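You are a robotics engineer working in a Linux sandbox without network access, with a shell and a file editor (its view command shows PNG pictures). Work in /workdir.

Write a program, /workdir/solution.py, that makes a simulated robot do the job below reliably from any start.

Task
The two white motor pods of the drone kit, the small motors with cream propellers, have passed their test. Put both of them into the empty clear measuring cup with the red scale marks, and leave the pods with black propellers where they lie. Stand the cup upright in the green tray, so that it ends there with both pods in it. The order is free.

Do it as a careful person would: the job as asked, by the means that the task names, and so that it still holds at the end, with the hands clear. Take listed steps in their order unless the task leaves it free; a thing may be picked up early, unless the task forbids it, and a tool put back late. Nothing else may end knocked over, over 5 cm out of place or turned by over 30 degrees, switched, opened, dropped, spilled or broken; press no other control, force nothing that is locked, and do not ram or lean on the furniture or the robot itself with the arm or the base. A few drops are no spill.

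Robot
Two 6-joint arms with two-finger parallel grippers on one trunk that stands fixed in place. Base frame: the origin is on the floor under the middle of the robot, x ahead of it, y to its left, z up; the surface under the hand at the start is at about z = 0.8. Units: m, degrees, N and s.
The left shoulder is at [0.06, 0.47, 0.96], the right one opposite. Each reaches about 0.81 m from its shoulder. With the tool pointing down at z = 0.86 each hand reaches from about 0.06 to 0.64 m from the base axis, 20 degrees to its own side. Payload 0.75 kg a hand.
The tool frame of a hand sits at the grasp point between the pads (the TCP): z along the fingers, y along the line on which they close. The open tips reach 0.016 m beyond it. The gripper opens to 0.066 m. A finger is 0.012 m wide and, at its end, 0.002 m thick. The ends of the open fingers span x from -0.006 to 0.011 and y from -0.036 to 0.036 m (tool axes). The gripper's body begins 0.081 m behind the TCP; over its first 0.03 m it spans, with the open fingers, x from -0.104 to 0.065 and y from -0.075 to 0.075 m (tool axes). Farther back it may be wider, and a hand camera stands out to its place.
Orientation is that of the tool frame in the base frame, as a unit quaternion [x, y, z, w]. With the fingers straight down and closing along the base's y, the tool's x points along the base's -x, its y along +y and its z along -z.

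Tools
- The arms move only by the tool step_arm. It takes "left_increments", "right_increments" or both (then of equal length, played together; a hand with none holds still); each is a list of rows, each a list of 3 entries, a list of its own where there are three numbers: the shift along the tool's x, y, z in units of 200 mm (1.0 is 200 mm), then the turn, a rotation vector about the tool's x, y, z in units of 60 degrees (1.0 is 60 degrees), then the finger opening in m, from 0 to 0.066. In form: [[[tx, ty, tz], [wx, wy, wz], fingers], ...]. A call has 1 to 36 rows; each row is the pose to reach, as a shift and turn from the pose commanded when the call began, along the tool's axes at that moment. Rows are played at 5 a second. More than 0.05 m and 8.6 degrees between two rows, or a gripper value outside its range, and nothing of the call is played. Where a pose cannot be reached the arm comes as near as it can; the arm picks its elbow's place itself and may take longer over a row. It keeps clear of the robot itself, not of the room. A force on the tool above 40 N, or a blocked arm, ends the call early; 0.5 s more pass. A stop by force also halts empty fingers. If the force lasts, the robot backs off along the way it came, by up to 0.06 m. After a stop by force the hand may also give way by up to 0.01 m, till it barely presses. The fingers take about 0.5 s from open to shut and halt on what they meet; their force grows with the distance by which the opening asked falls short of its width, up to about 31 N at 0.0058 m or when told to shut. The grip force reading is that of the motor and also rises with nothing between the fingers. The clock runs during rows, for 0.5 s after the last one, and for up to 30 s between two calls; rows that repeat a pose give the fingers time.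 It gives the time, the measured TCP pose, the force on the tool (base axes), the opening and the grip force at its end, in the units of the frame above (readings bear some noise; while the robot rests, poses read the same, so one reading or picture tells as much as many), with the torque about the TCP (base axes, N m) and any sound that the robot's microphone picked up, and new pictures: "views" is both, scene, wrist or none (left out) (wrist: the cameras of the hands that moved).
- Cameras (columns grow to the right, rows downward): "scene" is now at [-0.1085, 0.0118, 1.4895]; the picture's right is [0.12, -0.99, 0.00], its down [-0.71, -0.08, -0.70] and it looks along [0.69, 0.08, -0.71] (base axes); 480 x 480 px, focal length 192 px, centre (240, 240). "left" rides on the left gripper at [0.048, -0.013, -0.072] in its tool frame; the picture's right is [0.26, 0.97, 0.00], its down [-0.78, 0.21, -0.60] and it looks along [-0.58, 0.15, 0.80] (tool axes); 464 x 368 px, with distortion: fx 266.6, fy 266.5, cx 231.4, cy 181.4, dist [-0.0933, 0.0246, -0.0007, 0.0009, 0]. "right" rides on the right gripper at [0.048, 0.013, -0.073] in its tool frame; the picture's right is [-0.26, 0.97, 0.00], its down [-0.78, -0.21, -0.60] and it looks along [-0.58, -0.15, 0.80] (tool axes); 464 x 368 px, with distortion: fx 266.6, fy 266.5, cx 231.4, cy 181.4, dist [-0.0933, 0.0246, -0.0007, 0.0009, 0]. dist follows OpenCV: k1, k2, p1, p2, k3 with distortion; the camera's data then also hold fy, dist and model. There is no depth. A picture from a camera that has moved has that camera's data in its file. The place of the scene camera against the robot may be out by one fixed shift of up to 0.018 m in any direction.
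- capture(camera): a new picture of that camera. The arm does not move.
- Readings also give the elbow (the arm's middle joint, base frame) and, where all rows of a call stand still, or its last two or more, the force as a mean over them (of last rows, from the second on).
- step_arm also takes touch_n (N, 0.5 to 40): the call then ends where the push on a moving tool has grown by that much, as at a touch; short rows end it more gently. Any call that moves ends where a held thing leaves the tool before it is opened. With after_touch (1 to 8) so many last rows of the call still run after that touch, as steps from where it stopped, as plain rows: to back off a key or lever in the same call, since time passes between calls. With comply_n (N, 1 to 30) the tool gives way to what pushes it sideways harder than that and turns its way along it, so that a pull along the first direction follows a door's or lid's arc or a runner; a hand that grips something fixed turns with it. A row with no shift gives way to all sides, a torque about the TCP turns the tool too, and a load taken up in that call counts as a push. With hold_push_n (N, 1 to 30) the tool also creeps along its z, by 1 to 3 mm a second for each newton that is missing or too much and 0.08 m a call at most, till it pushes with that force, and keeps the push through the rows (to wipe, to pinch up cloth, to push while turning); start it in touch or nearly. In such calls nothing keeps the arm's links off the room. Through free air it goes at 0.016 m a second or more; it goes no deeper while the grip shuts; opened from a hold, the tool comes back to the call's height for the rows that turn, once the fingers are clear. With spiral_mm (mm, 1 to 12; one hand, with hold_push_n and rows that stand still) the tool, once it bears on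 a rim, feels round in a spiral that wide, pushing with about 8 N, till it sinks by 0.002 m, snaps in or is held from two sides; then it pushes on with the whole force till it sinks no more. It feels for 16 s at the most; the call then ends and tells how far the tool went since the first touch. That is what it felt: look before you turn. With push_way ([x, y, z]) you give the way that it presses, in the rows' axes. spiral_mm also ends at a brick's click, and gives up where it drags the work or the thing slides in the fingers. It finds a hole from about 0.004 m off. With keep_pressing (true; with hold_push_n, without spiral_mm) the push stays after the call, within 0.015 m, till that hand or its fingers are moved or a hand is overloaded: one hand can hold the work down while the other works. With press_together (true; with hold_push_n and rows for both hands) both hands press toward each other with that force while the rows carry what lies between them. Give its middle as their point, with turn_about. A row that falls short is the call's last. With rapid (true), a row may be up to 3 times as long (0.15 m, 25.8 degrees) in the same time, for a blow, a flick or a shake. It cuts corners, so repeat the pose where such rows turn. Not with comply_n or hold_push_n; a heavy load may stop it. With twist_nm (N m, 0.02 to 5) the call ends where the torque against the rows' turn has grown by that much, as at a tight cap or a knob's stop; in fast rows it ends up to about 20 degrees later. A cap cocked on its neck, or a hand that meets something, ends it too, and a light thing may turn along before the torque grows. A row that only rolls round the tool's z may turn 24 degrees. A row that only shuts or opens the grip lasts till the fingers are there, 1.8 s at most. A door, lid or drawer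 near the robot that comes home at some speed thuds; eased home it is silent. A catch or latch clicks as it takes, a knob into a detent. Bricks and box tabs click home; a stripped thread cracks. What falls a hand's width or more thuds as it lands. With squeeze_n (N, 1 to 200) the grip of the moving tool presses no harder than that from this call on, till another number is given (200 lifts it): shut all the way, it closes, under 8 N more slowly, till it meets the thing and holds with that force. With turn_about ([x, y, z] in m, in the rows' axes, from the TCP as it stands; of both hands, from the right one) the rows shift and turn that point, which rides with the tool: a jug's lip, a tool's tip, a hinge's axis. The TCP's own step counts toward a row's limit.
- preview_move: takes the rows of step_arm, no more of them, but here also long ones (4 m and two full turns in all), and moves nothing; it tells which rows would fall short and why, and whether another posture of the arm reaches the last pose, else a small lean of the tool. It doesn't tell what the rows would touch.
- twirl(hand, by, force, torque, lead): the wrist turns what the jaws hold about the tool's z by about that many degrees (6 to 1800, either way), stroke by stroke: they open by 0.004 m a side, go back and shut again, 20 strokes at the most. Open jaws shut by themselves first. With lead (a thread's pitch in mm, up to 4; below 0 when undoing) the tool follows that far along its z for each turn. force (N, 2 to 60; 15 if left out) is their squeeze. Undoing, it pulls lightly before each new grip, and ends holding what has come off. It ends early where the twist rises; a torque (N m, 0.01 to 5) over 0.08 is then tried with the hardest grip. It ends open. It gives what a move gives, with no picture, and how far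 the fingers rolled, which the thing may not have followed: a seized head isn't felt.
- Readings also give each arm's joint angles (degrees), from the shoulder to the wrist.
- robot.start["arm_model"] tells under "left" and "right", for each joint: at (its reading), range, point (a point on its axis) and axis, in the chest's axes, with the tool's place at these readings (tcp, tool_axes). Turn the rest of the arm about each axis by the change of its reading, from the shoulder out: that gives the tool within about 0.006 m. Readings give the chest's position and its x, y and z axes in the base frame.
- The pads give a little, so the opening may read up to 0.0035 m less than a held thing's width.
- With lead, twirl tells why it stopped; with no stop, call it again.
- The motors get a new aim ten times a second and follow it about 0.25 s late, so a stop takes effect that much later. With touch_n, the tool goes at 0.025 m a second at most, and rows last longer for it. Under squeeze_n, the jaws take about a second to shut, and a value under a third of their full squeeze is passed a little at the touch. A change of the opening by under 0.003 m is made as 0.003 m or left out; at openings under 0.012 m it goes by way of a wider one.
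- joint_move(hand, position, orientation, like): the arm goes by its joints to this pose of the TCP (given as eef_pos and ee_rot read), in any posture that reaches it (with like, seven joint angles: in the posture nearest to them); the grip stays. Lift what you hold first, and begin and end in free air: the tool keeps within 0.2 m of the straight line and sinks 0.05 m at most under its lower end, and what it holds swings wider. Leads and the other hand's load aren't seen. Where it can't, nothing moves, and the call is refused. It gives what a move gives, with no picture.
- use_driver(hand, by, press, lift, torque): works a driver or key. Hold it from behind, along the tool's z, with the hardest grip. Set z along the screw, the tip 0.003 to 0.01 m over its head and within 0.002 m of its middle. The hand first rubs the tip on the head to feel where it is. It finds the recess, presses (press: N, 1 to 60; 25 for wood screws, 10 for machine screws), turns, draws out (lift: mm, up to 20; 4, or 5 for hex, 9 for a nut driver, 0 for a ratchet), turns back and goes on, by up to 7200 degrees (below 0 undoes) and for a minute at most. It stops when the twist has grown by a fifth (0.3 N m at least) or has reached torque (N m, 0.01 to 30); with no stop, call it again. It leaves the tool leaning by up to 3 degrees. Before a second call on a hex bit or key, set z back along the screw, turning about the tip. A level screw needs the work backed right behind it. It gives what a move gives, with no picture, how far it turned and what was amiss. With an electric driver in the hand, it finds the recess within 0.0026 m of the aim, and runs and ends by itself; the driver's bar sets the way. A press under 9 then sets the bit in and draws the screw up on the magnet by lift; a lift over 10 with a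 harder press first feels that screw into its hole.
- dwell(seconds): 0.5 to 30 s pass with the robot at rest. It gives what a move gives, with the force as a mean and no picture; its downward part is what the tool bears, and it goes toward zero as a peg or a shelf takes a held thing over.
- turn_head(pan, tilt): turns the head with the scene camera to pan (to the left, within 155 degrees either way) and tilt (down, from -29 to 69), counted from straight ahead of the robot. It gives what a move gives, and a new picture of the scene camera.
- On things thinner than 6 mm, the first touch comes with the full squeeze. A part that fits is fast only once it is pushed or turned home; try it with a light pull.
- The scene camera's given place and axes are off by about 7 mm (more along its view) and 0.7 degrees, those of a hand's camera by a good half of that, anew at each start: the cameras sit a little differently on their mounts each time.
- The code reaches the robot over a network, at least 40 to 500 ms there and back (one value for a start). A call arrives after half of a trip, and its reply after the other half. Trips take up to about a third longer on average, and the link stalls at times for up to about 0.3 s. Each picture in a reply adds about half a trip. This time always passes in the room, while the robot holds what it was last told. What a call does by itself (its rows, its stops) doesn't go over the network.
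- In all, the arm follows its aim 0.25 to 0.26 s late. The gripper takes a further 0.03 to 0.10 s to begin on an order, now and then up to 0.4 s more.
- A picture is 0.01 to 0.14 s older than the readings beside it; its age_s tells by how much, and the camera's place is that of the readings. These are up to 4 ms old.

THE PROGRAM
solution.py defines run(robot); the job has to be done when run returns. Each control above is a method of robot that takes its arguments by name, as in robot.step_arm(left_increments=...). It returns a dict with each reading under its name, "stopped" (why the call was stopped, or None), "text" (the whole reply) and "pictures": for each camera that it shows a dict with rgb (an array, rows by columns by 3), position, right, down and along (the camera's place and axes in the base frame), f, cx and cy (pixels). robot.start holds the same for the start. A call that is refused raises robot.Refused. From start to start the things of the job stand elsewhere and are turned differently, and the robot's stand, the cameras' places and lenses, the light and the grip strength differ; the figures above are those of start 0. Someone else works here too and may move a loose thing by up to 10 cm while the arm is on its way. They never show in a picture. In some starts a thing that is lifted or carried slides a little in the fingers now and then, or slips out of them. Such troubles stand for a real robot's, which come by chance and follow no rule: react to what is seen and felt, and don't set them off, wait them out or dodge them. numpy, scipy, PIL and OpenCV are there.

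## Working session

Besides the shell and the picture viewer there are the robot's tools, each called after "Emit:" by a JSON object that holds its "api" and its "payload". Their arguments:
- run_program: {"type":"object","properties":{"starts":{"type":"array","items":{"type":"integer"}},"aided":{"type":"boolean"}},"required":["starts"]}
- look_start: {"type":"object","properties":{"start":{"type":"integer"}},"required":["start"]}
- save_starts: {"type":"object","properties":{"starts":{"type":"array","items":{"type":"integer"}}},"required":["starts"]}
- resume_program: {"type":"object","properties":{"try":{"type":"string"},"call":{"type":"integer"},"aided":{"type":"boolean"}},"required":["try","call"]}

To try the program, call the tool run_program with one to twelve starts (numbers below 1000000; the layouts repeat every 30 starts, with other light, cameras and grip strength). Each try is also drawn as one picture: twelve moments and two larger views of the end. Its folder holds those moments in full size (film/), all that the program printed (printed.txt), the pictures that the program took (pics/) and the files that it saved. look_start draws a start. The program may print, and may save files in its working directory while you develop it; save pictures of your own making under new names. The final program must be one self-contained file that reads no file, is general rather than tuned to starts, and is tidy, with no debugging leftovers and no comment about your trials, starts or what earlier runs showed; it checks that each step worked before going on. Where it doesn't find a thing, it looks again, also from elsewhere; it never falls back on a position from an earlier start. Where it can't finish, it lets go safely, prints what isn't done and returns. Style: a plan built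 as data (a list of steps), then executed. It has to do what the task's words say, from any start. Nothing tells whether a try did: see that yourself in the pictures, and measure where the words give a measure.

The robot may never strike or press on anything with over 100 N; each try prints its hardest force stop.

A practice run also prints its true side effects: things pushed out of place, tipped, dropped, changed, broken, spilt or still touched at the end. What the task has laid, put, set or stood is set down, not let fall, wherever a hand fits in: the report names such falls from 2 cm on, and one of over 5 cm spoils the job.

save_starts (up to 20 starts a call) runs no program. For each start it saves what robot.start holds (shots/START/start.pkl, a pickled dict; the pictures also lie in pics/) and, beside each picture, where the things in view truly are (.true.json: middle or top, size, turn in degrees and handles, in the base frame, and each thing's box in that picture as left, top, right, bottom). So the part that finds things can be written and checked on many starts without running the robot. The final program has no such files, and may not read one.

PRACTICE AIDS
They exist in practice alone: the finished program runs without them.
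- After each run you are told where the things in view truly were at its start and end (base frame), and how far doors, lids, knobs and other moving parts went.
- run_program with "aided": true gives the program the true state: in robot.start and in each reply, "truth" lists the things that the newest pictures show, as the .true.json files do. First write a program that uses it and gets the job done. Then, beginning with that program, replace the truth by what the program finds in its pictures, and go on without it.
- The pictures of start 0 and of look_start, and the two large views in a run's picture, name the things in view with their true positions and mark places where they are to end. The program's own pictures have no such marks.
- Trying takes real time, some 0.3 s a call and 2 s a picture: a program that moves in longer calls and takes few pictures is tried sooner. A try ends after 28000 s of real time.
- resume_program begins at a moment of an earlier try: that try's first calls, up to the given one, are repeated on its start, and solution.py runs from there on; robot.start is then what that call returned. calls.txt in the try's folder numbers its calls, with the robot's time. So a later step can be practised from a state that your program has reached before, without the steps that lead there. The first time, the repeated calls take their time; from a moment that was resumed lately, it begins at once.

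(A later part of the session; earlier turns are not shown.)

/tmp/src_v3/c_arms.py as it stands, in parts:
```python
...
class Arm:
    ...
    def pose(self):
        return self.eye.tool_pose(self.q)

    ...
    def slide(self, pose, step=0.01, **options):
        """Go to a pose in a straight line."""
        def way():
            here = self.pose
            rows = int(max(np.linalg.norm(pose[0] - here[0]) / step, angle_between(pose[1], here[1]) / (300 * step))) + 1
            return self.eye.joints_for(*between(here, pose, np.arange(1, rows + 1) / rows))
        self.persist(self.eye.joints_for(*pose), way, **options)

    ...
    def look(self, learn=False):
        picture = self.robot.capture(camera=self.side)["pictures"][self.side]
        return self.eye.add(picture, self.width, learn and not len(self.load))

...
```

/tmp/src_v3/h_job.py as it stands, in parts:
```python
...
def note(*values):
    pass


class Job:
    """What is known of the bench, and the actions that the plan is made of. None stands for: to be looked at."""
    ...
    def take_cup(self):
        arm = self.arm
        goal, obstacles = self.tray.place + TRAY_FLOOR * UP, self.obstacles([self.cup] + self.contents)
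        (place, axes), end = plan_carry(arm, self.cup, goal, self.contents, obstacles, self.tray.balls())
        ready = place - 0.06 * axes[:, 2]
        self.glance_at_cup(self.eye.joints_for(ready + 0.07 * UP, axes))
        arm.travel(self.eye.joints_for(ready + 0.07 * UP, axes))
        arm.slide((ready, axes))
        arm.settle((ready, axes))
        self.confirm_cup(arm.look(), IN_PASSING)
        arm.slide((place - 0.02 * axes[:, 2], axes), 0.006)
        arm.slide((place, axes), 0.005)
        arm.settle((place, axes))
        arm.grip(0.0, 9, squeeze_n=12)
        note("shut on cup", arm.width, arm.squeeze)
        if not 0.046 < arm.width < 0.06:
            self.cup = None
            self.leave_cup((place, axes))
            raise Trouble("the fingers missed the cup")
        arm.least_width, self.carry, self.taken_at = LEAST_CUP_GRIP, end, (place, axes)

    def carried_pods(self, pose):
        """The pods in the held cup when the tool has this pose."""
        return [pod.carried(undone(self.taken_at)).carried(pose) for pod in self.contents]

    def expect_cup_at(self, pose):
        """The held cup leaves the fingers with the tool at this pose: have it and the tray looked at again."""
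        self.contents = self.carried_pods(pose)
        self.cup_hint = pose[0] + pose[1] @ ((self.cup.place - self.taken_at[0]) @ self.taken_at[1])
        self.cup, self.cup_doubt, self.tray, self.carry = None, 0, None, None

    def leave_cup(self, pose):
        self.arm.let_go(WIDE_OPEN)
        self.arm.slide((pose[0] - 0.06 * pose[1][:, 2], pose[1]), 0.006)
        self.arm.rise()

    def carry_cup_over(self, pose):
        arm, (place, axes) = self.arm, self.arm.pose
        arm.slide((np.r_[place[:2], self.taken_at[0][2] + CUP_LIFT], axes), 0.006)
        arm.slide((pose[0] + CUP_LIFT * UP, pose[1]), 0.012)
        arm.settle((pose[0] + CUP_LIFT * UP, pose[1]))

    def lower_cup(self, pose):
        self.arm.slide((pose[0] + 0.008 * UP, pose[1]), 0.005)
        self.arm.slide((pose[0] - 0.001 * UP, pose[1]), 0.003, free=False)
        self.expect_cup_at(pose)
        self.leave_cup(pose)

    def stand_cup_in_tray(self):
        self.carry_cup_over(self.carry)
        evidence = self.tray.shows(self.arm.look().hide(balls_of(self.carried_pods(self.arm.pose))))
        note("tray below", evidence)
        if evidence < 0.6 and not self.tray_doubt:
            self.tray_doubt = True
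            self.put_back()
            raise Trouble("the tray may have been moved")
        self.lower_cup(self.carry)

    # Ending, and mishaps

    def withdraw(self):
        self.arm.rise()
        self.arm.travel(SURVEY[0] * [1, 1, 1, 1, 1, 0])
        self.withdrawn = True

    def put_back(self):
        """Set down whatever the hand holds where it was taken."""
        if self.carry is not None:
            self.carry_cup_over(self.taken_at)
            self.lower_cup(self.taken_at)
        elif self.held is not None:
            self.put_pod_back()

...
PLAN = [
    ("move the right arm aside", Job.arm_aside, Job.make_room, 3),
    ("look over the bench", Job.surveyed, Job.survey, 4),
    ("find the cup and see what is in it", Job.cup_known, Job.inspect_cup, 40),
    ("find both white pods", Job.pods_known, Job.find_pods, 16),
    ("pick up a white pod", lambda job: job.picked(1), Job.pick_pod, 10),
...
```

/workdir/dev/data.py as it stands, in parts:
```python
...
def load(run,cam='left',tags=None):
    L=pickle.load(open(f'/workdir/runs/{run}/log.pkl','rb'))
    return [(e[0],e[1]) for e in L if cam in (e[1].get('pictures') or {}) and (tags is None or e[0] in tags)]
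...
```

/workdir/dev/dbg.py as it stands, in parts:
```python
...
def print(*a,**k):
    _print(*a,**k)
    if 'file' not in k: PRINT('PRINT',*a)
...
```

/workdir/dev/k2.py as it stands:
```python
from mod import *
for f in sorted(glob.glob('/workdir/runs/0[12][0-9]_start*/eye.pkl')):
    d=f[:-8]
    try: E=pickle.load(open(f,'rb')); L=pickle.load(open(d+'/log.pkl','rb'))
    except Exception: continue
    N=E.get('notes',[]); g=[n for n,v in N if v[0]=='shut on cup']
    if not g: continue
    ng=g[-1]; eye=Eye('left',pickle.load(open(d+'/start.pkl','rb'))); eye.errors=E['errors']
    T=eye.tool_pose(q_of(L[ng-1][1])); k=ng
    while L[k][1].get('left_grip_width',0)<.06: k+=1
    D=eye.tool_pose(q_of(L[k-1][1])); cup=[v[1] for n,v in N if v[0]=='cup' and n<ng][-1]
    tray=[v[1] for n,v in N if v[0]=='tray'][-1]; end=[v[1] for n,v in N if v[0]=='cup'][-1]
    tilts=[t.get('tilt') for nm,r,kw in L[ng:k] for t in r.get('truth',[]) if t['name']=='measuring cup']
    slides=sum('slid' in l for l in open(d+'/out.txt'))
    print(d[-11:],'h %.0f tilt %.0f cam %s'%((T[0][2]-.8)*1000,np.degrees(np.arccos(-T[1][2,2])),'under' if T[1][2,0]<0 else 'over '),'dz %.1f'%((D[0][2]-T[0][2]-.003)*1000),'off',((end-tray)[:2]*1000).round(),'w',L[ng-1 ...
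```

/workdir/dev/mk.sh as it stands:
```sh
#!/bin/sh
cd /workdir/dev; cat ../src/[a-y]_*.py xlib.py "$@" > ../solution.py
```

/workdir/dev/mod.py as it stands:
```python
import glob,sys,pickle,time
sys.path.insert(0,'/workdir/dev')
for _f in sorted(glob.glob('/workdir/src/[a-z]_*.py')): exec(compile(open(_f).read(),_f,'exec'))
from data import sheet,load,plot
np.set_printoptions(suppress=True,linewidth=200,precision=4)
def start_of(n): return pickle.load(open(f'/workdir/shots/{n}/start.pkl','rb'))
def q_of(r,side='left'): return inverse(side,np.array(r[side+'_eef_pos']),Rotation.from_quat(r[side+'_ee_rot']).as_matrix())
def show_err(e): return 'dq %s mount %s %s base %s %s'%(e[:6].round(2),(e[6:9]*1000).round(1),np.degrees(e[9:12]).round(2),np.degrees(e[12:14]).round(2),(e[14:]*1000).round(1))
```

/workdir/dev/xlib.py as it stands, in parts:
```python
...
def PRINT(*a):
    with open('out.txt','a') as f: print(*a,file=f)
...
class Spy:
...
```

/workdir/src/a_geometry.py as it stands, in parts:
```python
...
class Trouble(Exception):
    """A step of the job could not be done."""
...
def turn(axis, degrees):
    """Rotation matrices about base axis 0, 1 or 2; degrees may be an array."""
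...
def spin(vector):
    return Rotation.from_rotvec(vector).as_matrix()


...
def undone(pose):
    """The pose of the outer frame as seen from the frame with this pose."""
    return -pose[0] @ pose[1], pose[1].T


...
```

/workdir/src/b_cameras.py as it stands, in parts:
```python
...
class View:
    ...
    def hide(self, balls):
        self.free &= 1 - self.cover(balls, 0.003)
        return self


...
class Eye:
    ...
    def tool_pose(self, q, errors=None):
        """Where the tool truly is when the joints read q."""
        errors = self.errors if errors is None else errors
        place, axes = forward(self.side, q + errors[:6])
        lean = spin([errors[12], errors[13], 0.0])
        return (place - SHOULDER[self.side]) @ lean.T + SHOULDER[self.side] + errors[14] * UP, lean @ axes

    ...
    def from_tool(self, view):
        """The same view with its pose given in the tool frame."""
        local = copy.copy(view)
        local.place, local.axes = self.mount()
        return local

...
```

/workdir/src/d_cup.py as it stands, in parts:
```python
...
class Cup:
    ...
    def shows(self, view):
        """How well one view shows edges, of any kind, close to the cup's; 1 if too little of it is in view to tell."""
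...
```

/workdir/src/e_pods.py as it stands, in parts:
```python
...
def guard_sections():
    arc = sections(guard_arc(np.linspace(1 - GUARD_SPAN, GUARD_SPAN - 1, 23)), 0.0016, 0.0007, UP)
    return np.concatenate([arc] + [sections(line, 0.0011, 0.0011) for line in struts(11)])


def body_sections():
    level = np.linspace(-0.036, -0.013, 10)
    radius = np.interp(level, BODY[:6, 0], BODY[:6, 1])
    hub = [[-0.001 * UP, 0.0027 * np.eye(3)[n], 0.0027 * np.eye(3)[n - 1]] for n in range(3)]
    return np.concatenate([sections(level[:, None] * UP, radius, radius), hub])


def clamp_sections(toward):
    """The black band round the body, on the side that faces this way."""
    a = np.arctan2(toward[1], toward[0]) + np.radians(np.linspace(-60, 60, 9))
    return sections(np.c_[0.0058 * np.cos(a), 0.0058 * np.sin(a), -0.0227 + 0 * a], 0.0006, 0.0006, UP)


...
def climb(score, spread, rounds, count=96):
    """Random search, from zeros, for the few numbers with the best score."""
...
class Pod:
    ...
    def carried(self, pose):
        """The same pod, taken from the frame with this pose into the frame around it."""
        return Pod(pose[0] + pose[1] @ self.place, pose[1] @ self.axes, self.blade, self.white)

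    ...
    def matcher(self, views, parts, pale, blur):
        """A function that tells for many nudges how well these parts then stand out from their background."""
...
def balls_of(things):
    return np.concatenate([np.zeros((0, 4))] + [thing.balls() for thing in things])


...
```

Emit:
{"api": "resume_program", "payload": {"try": "021_start56", "call": 164, "aided": true}}

```text
start 56: the program ran to its end; ended at 387 s after 25 calls; force stops 0; side effects: none; picture: runs/023_start56/film.png
truly, at the start (base frame, m): white clockwise motor pod middle [0.654, 0.119, 0.82], turned 2.0 degrees; measuring cup middle [0.408, 0.08, 0.84], turned -124.0 degrees; white clockwise motor pod middle [0.578, 0.052, 0.816], turned -63.0 degrees; green pass tray top [0.332, -0.057, 0.803], turned -167.0 degrees; pass tray middle [0.332, -0.057, 0.811], turned -167.0 degrees; arm card middle [0.497, 0.184, 0.804], turned 177.0 degrees; guide cover middle [0.56, 0.19, 0.803], turned to -0.0 degrees (shut 0.0, open 178.0); build guide middle [0.56, 0.19, 0.802], turned -86.0 degrees; hub power key middle [0.523, 0.373, 0.806], slid to -0.0 (shut 0.0, open 0.002); parts list middle [0.565, 0.189, 0.8], its own corners [[0.487, 0.237, 0.8], [0.494, 0.13, 0.8], [0.644, 0.14, 0.8], [0.636, 0.248, 0.8]], 100% lying open; zip bag middle [0.508, 0.068, 0.803], its own corners [[0.462, 0.1, 0.804], [0.458, 0.042, 0.805], [0.552, 0.036, 0.802], [0.556, 0.094, 0.805]], 100% lying open; charging lead middle [0.507, 0.07, 0.801]; arm card middle [0.591, 0.181, 0.806], turned 180.0 degrees; arm card middle [0.597, 0.192, 0.804], turned -180.0 degrees; black anticlockwise motor pod middle [0.589, 0.116, 0.821], turned 87.0 degrees; arm card middle [0.532, -0.075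, 0.801], turned -88.0 degrees
truly, at the end (base frame, m): white clockwise motor pod middle [0.331, -0.05, 0.873], turned -136.0 degrees; measuring cup middle [0.332, -0.057, 0.844], turned -124.0 degrees; white clockwise motor pod middle [0.326, -0.059, 0.865], turned -64.0 degrees; green pass tray top [0.332, -0.057, 0.803], turned -167.0 degrees; propeller middle [0.353, -0.051, 0.885], turned to -2.7 degrees (shut 0.0, open 360.0); propeller middle [0.323, -0.047, 0.884], turned to 12.6 degrees (shut 0.0, open 360.0); pass tray middle [0.332, -0.057, 0.811], turned -167.0 degrees; arm card middle [0.532, -0.075, 0.801], turned -88.0 degrees; charger mode slider middle [0.602, -0.416, 0.838], slid to 0.0 (shut 0.0, open 0.032); charger start key middle [0.603, -0.486, 0.833], slid to -0.0 (shut 0.0, open 0.002); flight cell middle [0.51, -0.452, 0.804], turned 6.0 degrees; flight cell middle [0.518, -0.396, 0.804], turned -7.0 degrees; arm card middle [0.497, 0.184, 0.804], turned 177.0 degrees; flight cell middle [0.518, -0.508, 0.804], turned 19.0 degrees; cell charger middle [0.64, -0.45, 0.817], turned -90.0 degrees; drone canopy middle [0.618, 0.011, 0.809], turned -90.0 degrees
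truly, parts that move: guide cover turns from 0 (shut) to 178 (open) degrees: -0 at the start, -0 to -0 on the way, -0 at the end; hub power key slides from 0 (shut) to 2 (open) mm: -0 at the start, -0 to -0 on the way, -0 at the end; propeller turns from 0 (shut) to 360 (open) degrees: 9.1 at the start, 9.1 to 9.1 on the way, 9.1 at the end; propeller turns from 0 (shut) to 360 (open) degrees: -4.9 at the start, -4.9 to -4.9 on the way, -4.9 at the end; charger mode slider slides from 0 (shut) to 32 (open) mm: 0 at the start, 0 to 0 on the way, 0 at the end; charger start key slides from 0 (shut) to 2 (open) mm: -0 at the start, -0 to -0 on the way, -0 at the end; propeller turns from 0 (shut) to 360 (open) degrees: 12.4 at the start, 12.4 to 12.4 on the way, 12.4 at the end; propeller turns from 0 (shut) to 360 (open) degrees: -3.8 at the start, -3.8 to -3.8 on the way, -3.8 at the end
before [{'centre': [0.408, 0.08, 0.84], 'tilt': 0}]
(0, [0.4198, 0.0825, 0.8626], 0.0525) [{'centre': [0.408, 0.08, 0.84], 'tilt': 0}]
(1, [0.4184, 0.083, 0.8952], 0.0525) [{'centre': [0.407, 0.08, 0.873], 'tilt': 0}]
(2, [0.3452, -0.0545, 0.903], 0.0525) [{'centre': [0.333, -0.057, 0.881], 'tilt': 1}]
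(3, [0.346, -0.0546, 0.9017], 0.0525) [{'centre': [0.334, -0.057, 0.88], 'tilt': 0}]
(4, [0.346, -0.0539, 0.9033], 0.0525) [{'centre': [0.333, -0.056, 0.881], 'tilt': 0}]
(5, [0.3445, -0.0535, 0.9022], 0.0525) [{'centre': [0.332, -0.056, 0.88], 'tilt': 0}]
(6, [0.3445, -0.0539, 0.9023], 0.0525) [{'centre': [0.332, -0.056, 0.88], 'tilt': 0}]
(7, [0.3446, -0.0536, 0.8722], 0.0525) [{'centre': [0.332, -0.056, 0.85], 'tilt': 0}]
(8, [0.3452, -0.0539, 0.8662], 0.0525) [{'centre': [0.332, -0.057, 0.844], 'tilt': 0}]
(9, [0.3446, -0.0529, 0.8611], 0.0659) [{'centre': [0.332, -0.057, 0.844], 'tilt': 0}]
(10, [0.365, -0.0026, 0.8906], 0.0659) [{'centre': [0.332, -0.057, 0.844], 'tilt': 0}]
(11, [0.3628, -0.0012, 0.9492], 0.0659) [{'centre': [0.332, -0.057, 0.844], 'tilt': 0}]
```

```bash
cd /workdir/dev; sed -i 's/while L\[k\]\[1\].get(.left_grip_width.,0)<.06: k+=1/while L[k][1].get("left_grip_width",0)<.06: k+=1\n    if L[k-1][0]=="capture": k-=1/' k2.py; python k2.py
```

```text
/016_start0 h 51 tilt 65 cam under dz 1.7 off [-1. -1.] w 0.0526 0.0524 true tilt 1 slides 0
016_start34 h 52 tilt 65 cam under dz 1.1 off [-12.  52.] w 0.0526 0.0526 true tilt 1 slides 0
016_start41 h 55 tilt 65 cam under dz 0.1 off [29. 73.] w 0.0535 0.0535 true tilt 1 slides 0
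016_start46 h 51 tilt 65 cam under dz 0.5 off [25. 55.] w 0.0527 0.0527 true tilt 1 slides 0
018_start41 h 53 tilt 55 cam under dz 0.9 off [-32.  76.] w 0.0532 0.0531 true tilt 1 slides 0
018_start42 h 50 tilt 50 cam under dz 1.2 off [-2. -1.] w 0.053 0.053 true tilt 1 slides 0
018_start43 h 52 tilt 50 cam over  dz 0.8 off [0. 1.] w 0.0533 0.0533 true tilt 1 slides 0
018_start44 h 52 tilt 65 cam under dz 0.9 off [ 3. -1.] w 0.0533 0.0533 true tilt 0 slides 0
018_start45 h 52 tilt 60 cam under dz 1.4 off [ 1. -0.] w 0.0528 0.0528 true tilt 1 slides 0
019_start31 h 52 tilt 40 cam under dz 0.7 off [ 0. -1.] w 0.0531 0.0531 true tilt 1 slides 0
019_start32 h 53 tilt 65 cam under dz 0.9 off [1. 0.] w 0.0529 0.0529 true tilt 1 slides 0
019_start33 h 51 tilt 65 cam under dz -0.9 off [40. 59.] w 0.0527 0.052 true tilt 1 slides 4
019_start35 h 51 tilt 35 cam over  dz 1.0 off [ 1. -0.] w 0.0531 0.0531 true tilt 1 slides 0
019_start36 h 52 tilt 65 cam under dz 0.9 off [ 1. -2.] w 0.0526 0.0526 true tilt 1 slides 0
019_start43 h 52 tilt 50 cam under dz -1.5 off [-1.  5.] w 0.053 0.0523 true tilt 2 slides 3
020_start37 h 52 tilt 65 cam under dz 0.8 off [ 1. -1.] w 0.0529 0.0529 true tilt 1 slides 0
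020_start38 h 52 tilt 65 cam under dz 1.2 off [ 1. -2.] w 0.0529 0.0529 true tilt 1 slides 0
020_start39 h 52 tilt 60 cam under dz -0.1 off [1. 5.] w 0.0524 0.0518 true tilt 2 slides 3
020_start40 h 53 tilt 65 cam under dz 0.6 off [ 1. -1.] w 0.0533 0.0533 true tilt 1 slides 1
020_start47 h 51 tilt 65 cam under dz 1.5 off [3. 0.] w 0.053 0.053 true tilt 1 slides 0
020_start49 h 50 tilt 65 cam under dz 1.1 off [-1.  4.] w 0.0528 0.0513 true tilt 3 slides 2
020_start50 h 52 tilt 65 cam under dz -1.9 off [1. 2.] w 0.0531 0.052 true tilt 1 slides 2
021_start51 h 53 tilt 60 cam under dz 0.9 off [ 1. -0.] w 0.0536 0.0536 true tilt None slides 0
021_start52 h 52 tilt 65 cam under dz 1.5 off [ 2. -1.] w 0.0532 0.0532 true tilt None slides 0
021_start53 h 54 tilt 65 cam under dz 0.2 off [ 0. -0.] w 0.0537 0.0537 true tilt None slides 0
021_start54 h 55 tilt 50 cam under dz 0.0 off [ 1. -2.] w 0.0536 0.0536 true tilt None slides 0
021_start55 h 51 tilt 50 cam over  dz 1.4 off [-4.  2.] w 0.053 0.053 true tilt None slides 0
021_start56 h 51 tilt 65 cam under dz 10.2 off [ -5. -16.] w 0.0527 0.0531 true tilt None slides 0
021_start57 h 52 tilt 65 cam under dz 1.0 off [1. 1.] w 0.053 0.0532 true tilt None slides 0
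```

```bash
cd /workdir; sed -i 's/squeeze_n=12/squeeze_n=25/' src/h_job.py; cd dev; cat > k3.py <<'EOF'
from mod import *
import os
F='/tmp/cuphand.pkl'
if not os.path.exists(F):
  D=[]
  for f in sorted(glob.glob('/workdir/runs/0[12][0-9]_start*/eye.pkl')):
    d=f[:-8]
    try: E=pickle.load(open(f,'rb')); L=pickle.load(open(d+'/log.pkl','rb'))
    except Exception: continue
    N=E.get('notes',[]); g=[n for n,v in N if v[0]=='shut on cup']; b=[n for n,v in N if v[0]=='tray below']
    if not g or not b: continue
    ng,nb=g[-1],b[-1]; eye=Eye('left',pickle.load(open(d+'/start.pkl','rb'))); eye.errors=E['errors']
    T=eye.tool_pose(q_of(L[ng-1][1])); cup=[v[1] for n,v in N if v[0]=='cup' and n<ng][-1]
    pods=[v[1] for n,v in N if v[0]=='contents' and n<ng][-1]
    v=eye.from_tool(eye.add(L[nb-1][1]['pictures']['left'],0.053,False))
    D.append((d[-11:],v,T,cup,[Pod(p['place'],p['axes'],p['blade'],True) for p in pods]))
  pickle.dump(D,open(F,'wb'))
D=pickle.load(open(F,'rb'))
class Riding(Pod):
    def nudged(self, by):
        swing = spin(by[..., 3:] / 0.03)
        return by[..., :3] + swing @ self.place, swing @ self.axes
SL=np.array([.003,.0007,.003,.0005,.004,.0005])
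def fit(view,pods):
    total=np.zeros(6)
    for blur in (12,7,4,2):
        ms=[(p.matcher([view],part,pale,blur),w) for p in pods for part,pale,w in ((guard_sections(),False,2),(clamp_sections((view.place-p.place)@p.axes),False,1),(body_sections()[:-3],True,1))]
        match=lambda by: sum(w*m(by) for m,w in ms)/8
        total=total+climb(lambda by: match(total+by)-0.02*np.log1p(((total+by)/SL)**2).sum(1),SL*blur/8,9,160)
    return total,match(total[None])[0],match(np.zeros((1,6)))[0]
if __name__=='__main__':
  for name,v,T,cup,pods in D:
    P=[Riding(*(lambda q:(q.place,q.axes,q.blade,True))(p.carried(undone(T)))) for p in pods]
    t=time.time(); by,s,s0=fit(v,P)
    foot=(cup-T[0])@T[1]; new=by[:3]+spin(by[3:]/.03)@foot
    print(name,'shift',(by[:3]*1000).round(1),'turn',np.degrees(by[3:]/.03).round(),'foot',(T[1]@(new-foot)*1000).round(),'s %.2f %.2f'%(s,s0))
EOF
python k3.py
```

```text
019_start31 shift [ 1.1  0.1 -0. ] turn [ 0. -1.  0.] foot [ 0.  0. -1.] s 0.31 0.14
019_start32 shift [-1.9 -0.3 -3.1] turn [ -0. -20.  -0.] foot [  3. -16.   6.] s 0.03 -0.11
019_start33 shift [-4.8 -0.5  0.3] turn [-0. -1.  0.] foot [-2. -3.  4.] s 0.15 -0.08
019_start35 shift [-0.5 -0.8 -0.9] turn [-0. -1.  0.] foot [1. 2. 0.] s 0.42 0.06
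019_start36 shift [ 0.5 -0.1 -1.4] turn [-0. -0.  0.] foot [-1.  0.  0.] s 0.19 0.06
019_start43 shift [-0.7 -0.1 -5. ] turn [-0. -1.  0.] foot [-2.  1.  4.] s 0.11 -0.13
020_start37 shift [ 1.4 -3.7 -1.7] turn [-0.  1.  0.] foot [ 0.  5. -1.] s 0.10 -0.03
020_start38 shift [-0.9 -2.6  0.6] turn [-0.  2.  0.] foot [-2.  1.  1.] s 0.04 -0.00
020_start39 shift [ 0.  -0.1 -3.5] turn [ 0. -1.  0.] foot [2. 1. 2.] s 0.18 -0.20
020_start40 shift [-0.5 -0.6 -0.9] turn [-0. -1.  0.] foot [-0. -1.  1.] s 0.12 0.04
020_start47 shift [-0.2  0.1  1.7] turn [ 0. -0. -2.] foot [-2. -2. -0.] s 0.09 -0.06
020_start49 shift [ 0.2  0.2 -5.5] turn [ 0.  3. -0.] foot [0. 8. 2.] s 0.04 -0.08
020_start50 shift [-5.9 -0.2  0. ] turn [-0.  5.  0.] foot [0. 2. 5.] s 0.08 -0.05
021_start51 shift [ 2.4 -0.2 -1.7] turn [-0.  0. -0.] foot [-1.  3. -1.] s 0.12 0.01
021_start52 shift [-1.2  0.7  0.7] turn [ 0. -1. -1.] foot [-1. -2.  1.] s 0.10 -0.00
021_start53 shift [  5.8   0.1 -13.9] turn [  0. -21.  -0.] foot [-1. -5.  4.] s 0.07 -0.14
021_start54 shift [-0.8 -0.1 -1.2] turn [0. 2. 0.] foot [-2. -0.  1.] s 0.09 -0.14
021_start55 shift [0.9 0.4 0.2] turn [-0.  4.  4.] foot [ 3. -4.  1.] s 0.31 0.06
021_start56 shift [11.2 -0.8 -2.1] turn [ 1. -9.  1.] foot [-1. -1. -9.] s 0.18 -0.12
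021_start57 shift [ 0.4  0.1 -1.3] turn [-0. -0. -1.] foot [-1.  1.  0.] s 0.14 0.03
```

```bash
cd /workdir; python - <<'EOF'
def sub(f,a,b):
    s=open(f).read(); assert s.count(a)==1,(f,a,s.count(a)); open(f,'w').write(s.replace(a,b))
f='src/h_job.py'
sub(f,'''    def lower_cup(self, pose):
        self.arm.slide((pose[0] + 0.008 * UP, pose[1]), 0.005)
        self.arm.slide((pose[0] - 0.001 * UP, pose[1]), 0.003, free=False)
        self.expect_cup_at(pose)
        self.leave_cup(pose)

    def stand_cup_in_tray(self):
        self.carry_cup_over(self.carry)
        evidence = self.tray.shows(self.arm.look().hide(balls_of(self.carried_pods(self.arm.pose))))
        note("tray below", evidence)
        if evidence < 0.6 and not self.tray_doubt:
            self.tray_doubt = True
            self.put_back()
            raise Trouble("the tray may have been moved")
        self.lower_cup(self.carry)
''','''    def lower_cup(self, pose):
        """Bring the cup down, and tell how far above this pose the hand has come to rest."""
        for above, step in ((0.008, 0.005), (-0.001, 0.003)):
            self.arm.slide((pose[0] + above * UP, pose[1]), step, free=False)
        note("lowered", self.arm.pose[0][2] - pose[0][2])
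        return self.arm.pose[0][2] - pose[0][2]

    def release_cup(self, pose):
        self.expect_cup_at(pose)
        self.leave_cup(pose)

    def stand_cup_in_tray(self):
        self.carry_cup_over(self.carry)
        evidence = self.tray.shows(self.arm.look().hide(balls_of(self.carried_pods(self.arm.pose))))
        note("tray below", evidence)
        if evidence < 0.6 and not self.tray_doubt:
            self.tray_doubt = True
            self.put_back()
            raise Trouble("the tray may have been moved")
        if self.lower_cup(self.carry) > 0.6 * TRAY_HEIGHT:
            self.put_back()
            raise Trouble("the cup has not come down to the tray's floor")
        self.release_cup(self.carry)
''')
sub(f,'''            self.lower_cup(self.taken_at)
''','''            self.lower_cup(self.taken_at)
            self.release_cup(self.taken_at)
''')
EOF
cat > dev/fault.py <<'EOF'

# ---- fault injection (practice only)
FAULT=dict(done=False,count=0)
def _kind(spy):
    return KINDS[int(round(abs(spy.start['left_eef_pos'][0])*1e4))%len(KINDS)]
_get=Spy.__getattr__
def _faulty(s,name):
    g=_get(s,name)
    if name!='step_arm': return g
    def h(**kw):
        j=STATE['job']; kind=_kind(s); rows=kw.get('left_increments')
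        if FAULT['done'] or rows is None or j.arm.least_width is None: return g(**kw)
        pod=kind[0]=='pod' and j.held is not None and len(j.contents)==kind[1]; cup=kind[0]=='cup' and j.carry is not None
        if pod or cup:
            FAULT['count']+=1
            if FAULT['count']==kind[2]:
                FAULT['done']=True; k=max(1,int(len(rows)*kind[3]))
                g(left_increments=rows[:k]); z=[0,0,0]
                r=dict(g(left_increments=[[z,z,.066 if cup else .02]]*4+[[z,z,0.0]]*8)); r['stopped']='injected slip'
                PRINT('FAULT',kind,r['left_eef_pos'],r['left_grip_width']); return r
        return g(**kw)
    return h
Spy.__getattr__=_faulty
_find_tray=Job.find_tray
def _bad_tray(self):
    _find_tray(self); kind=_kind(STATE['spy'])
    if kind[0]=='tray' and not FAULT['done']:
        FAULT['done']=True; self.tray.place=self.tray.place+turn(2,self.tray.yaw)@np.array([kind[1],kind[2],0]); PRINT('FAULT',kind)
PLAN[:]=[(a,b,_bad_tray if c is _find_tray else c,d) for a,b,c,d in PLAN]
EOF
cd dev; echo "KINDS=[('pod',0,1,.8),('pod',0,3,.6),('pod',1,2,.9),('pod',1,3,.8),('pod',0,2,.9),('pod',1,1,.9)]" > kinds.py; ./mk.sh dbg.py fault.py kinds.py; python -c "import ast;ast.parse(open('../solution.py').read())"
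```

```text
(no output)
```

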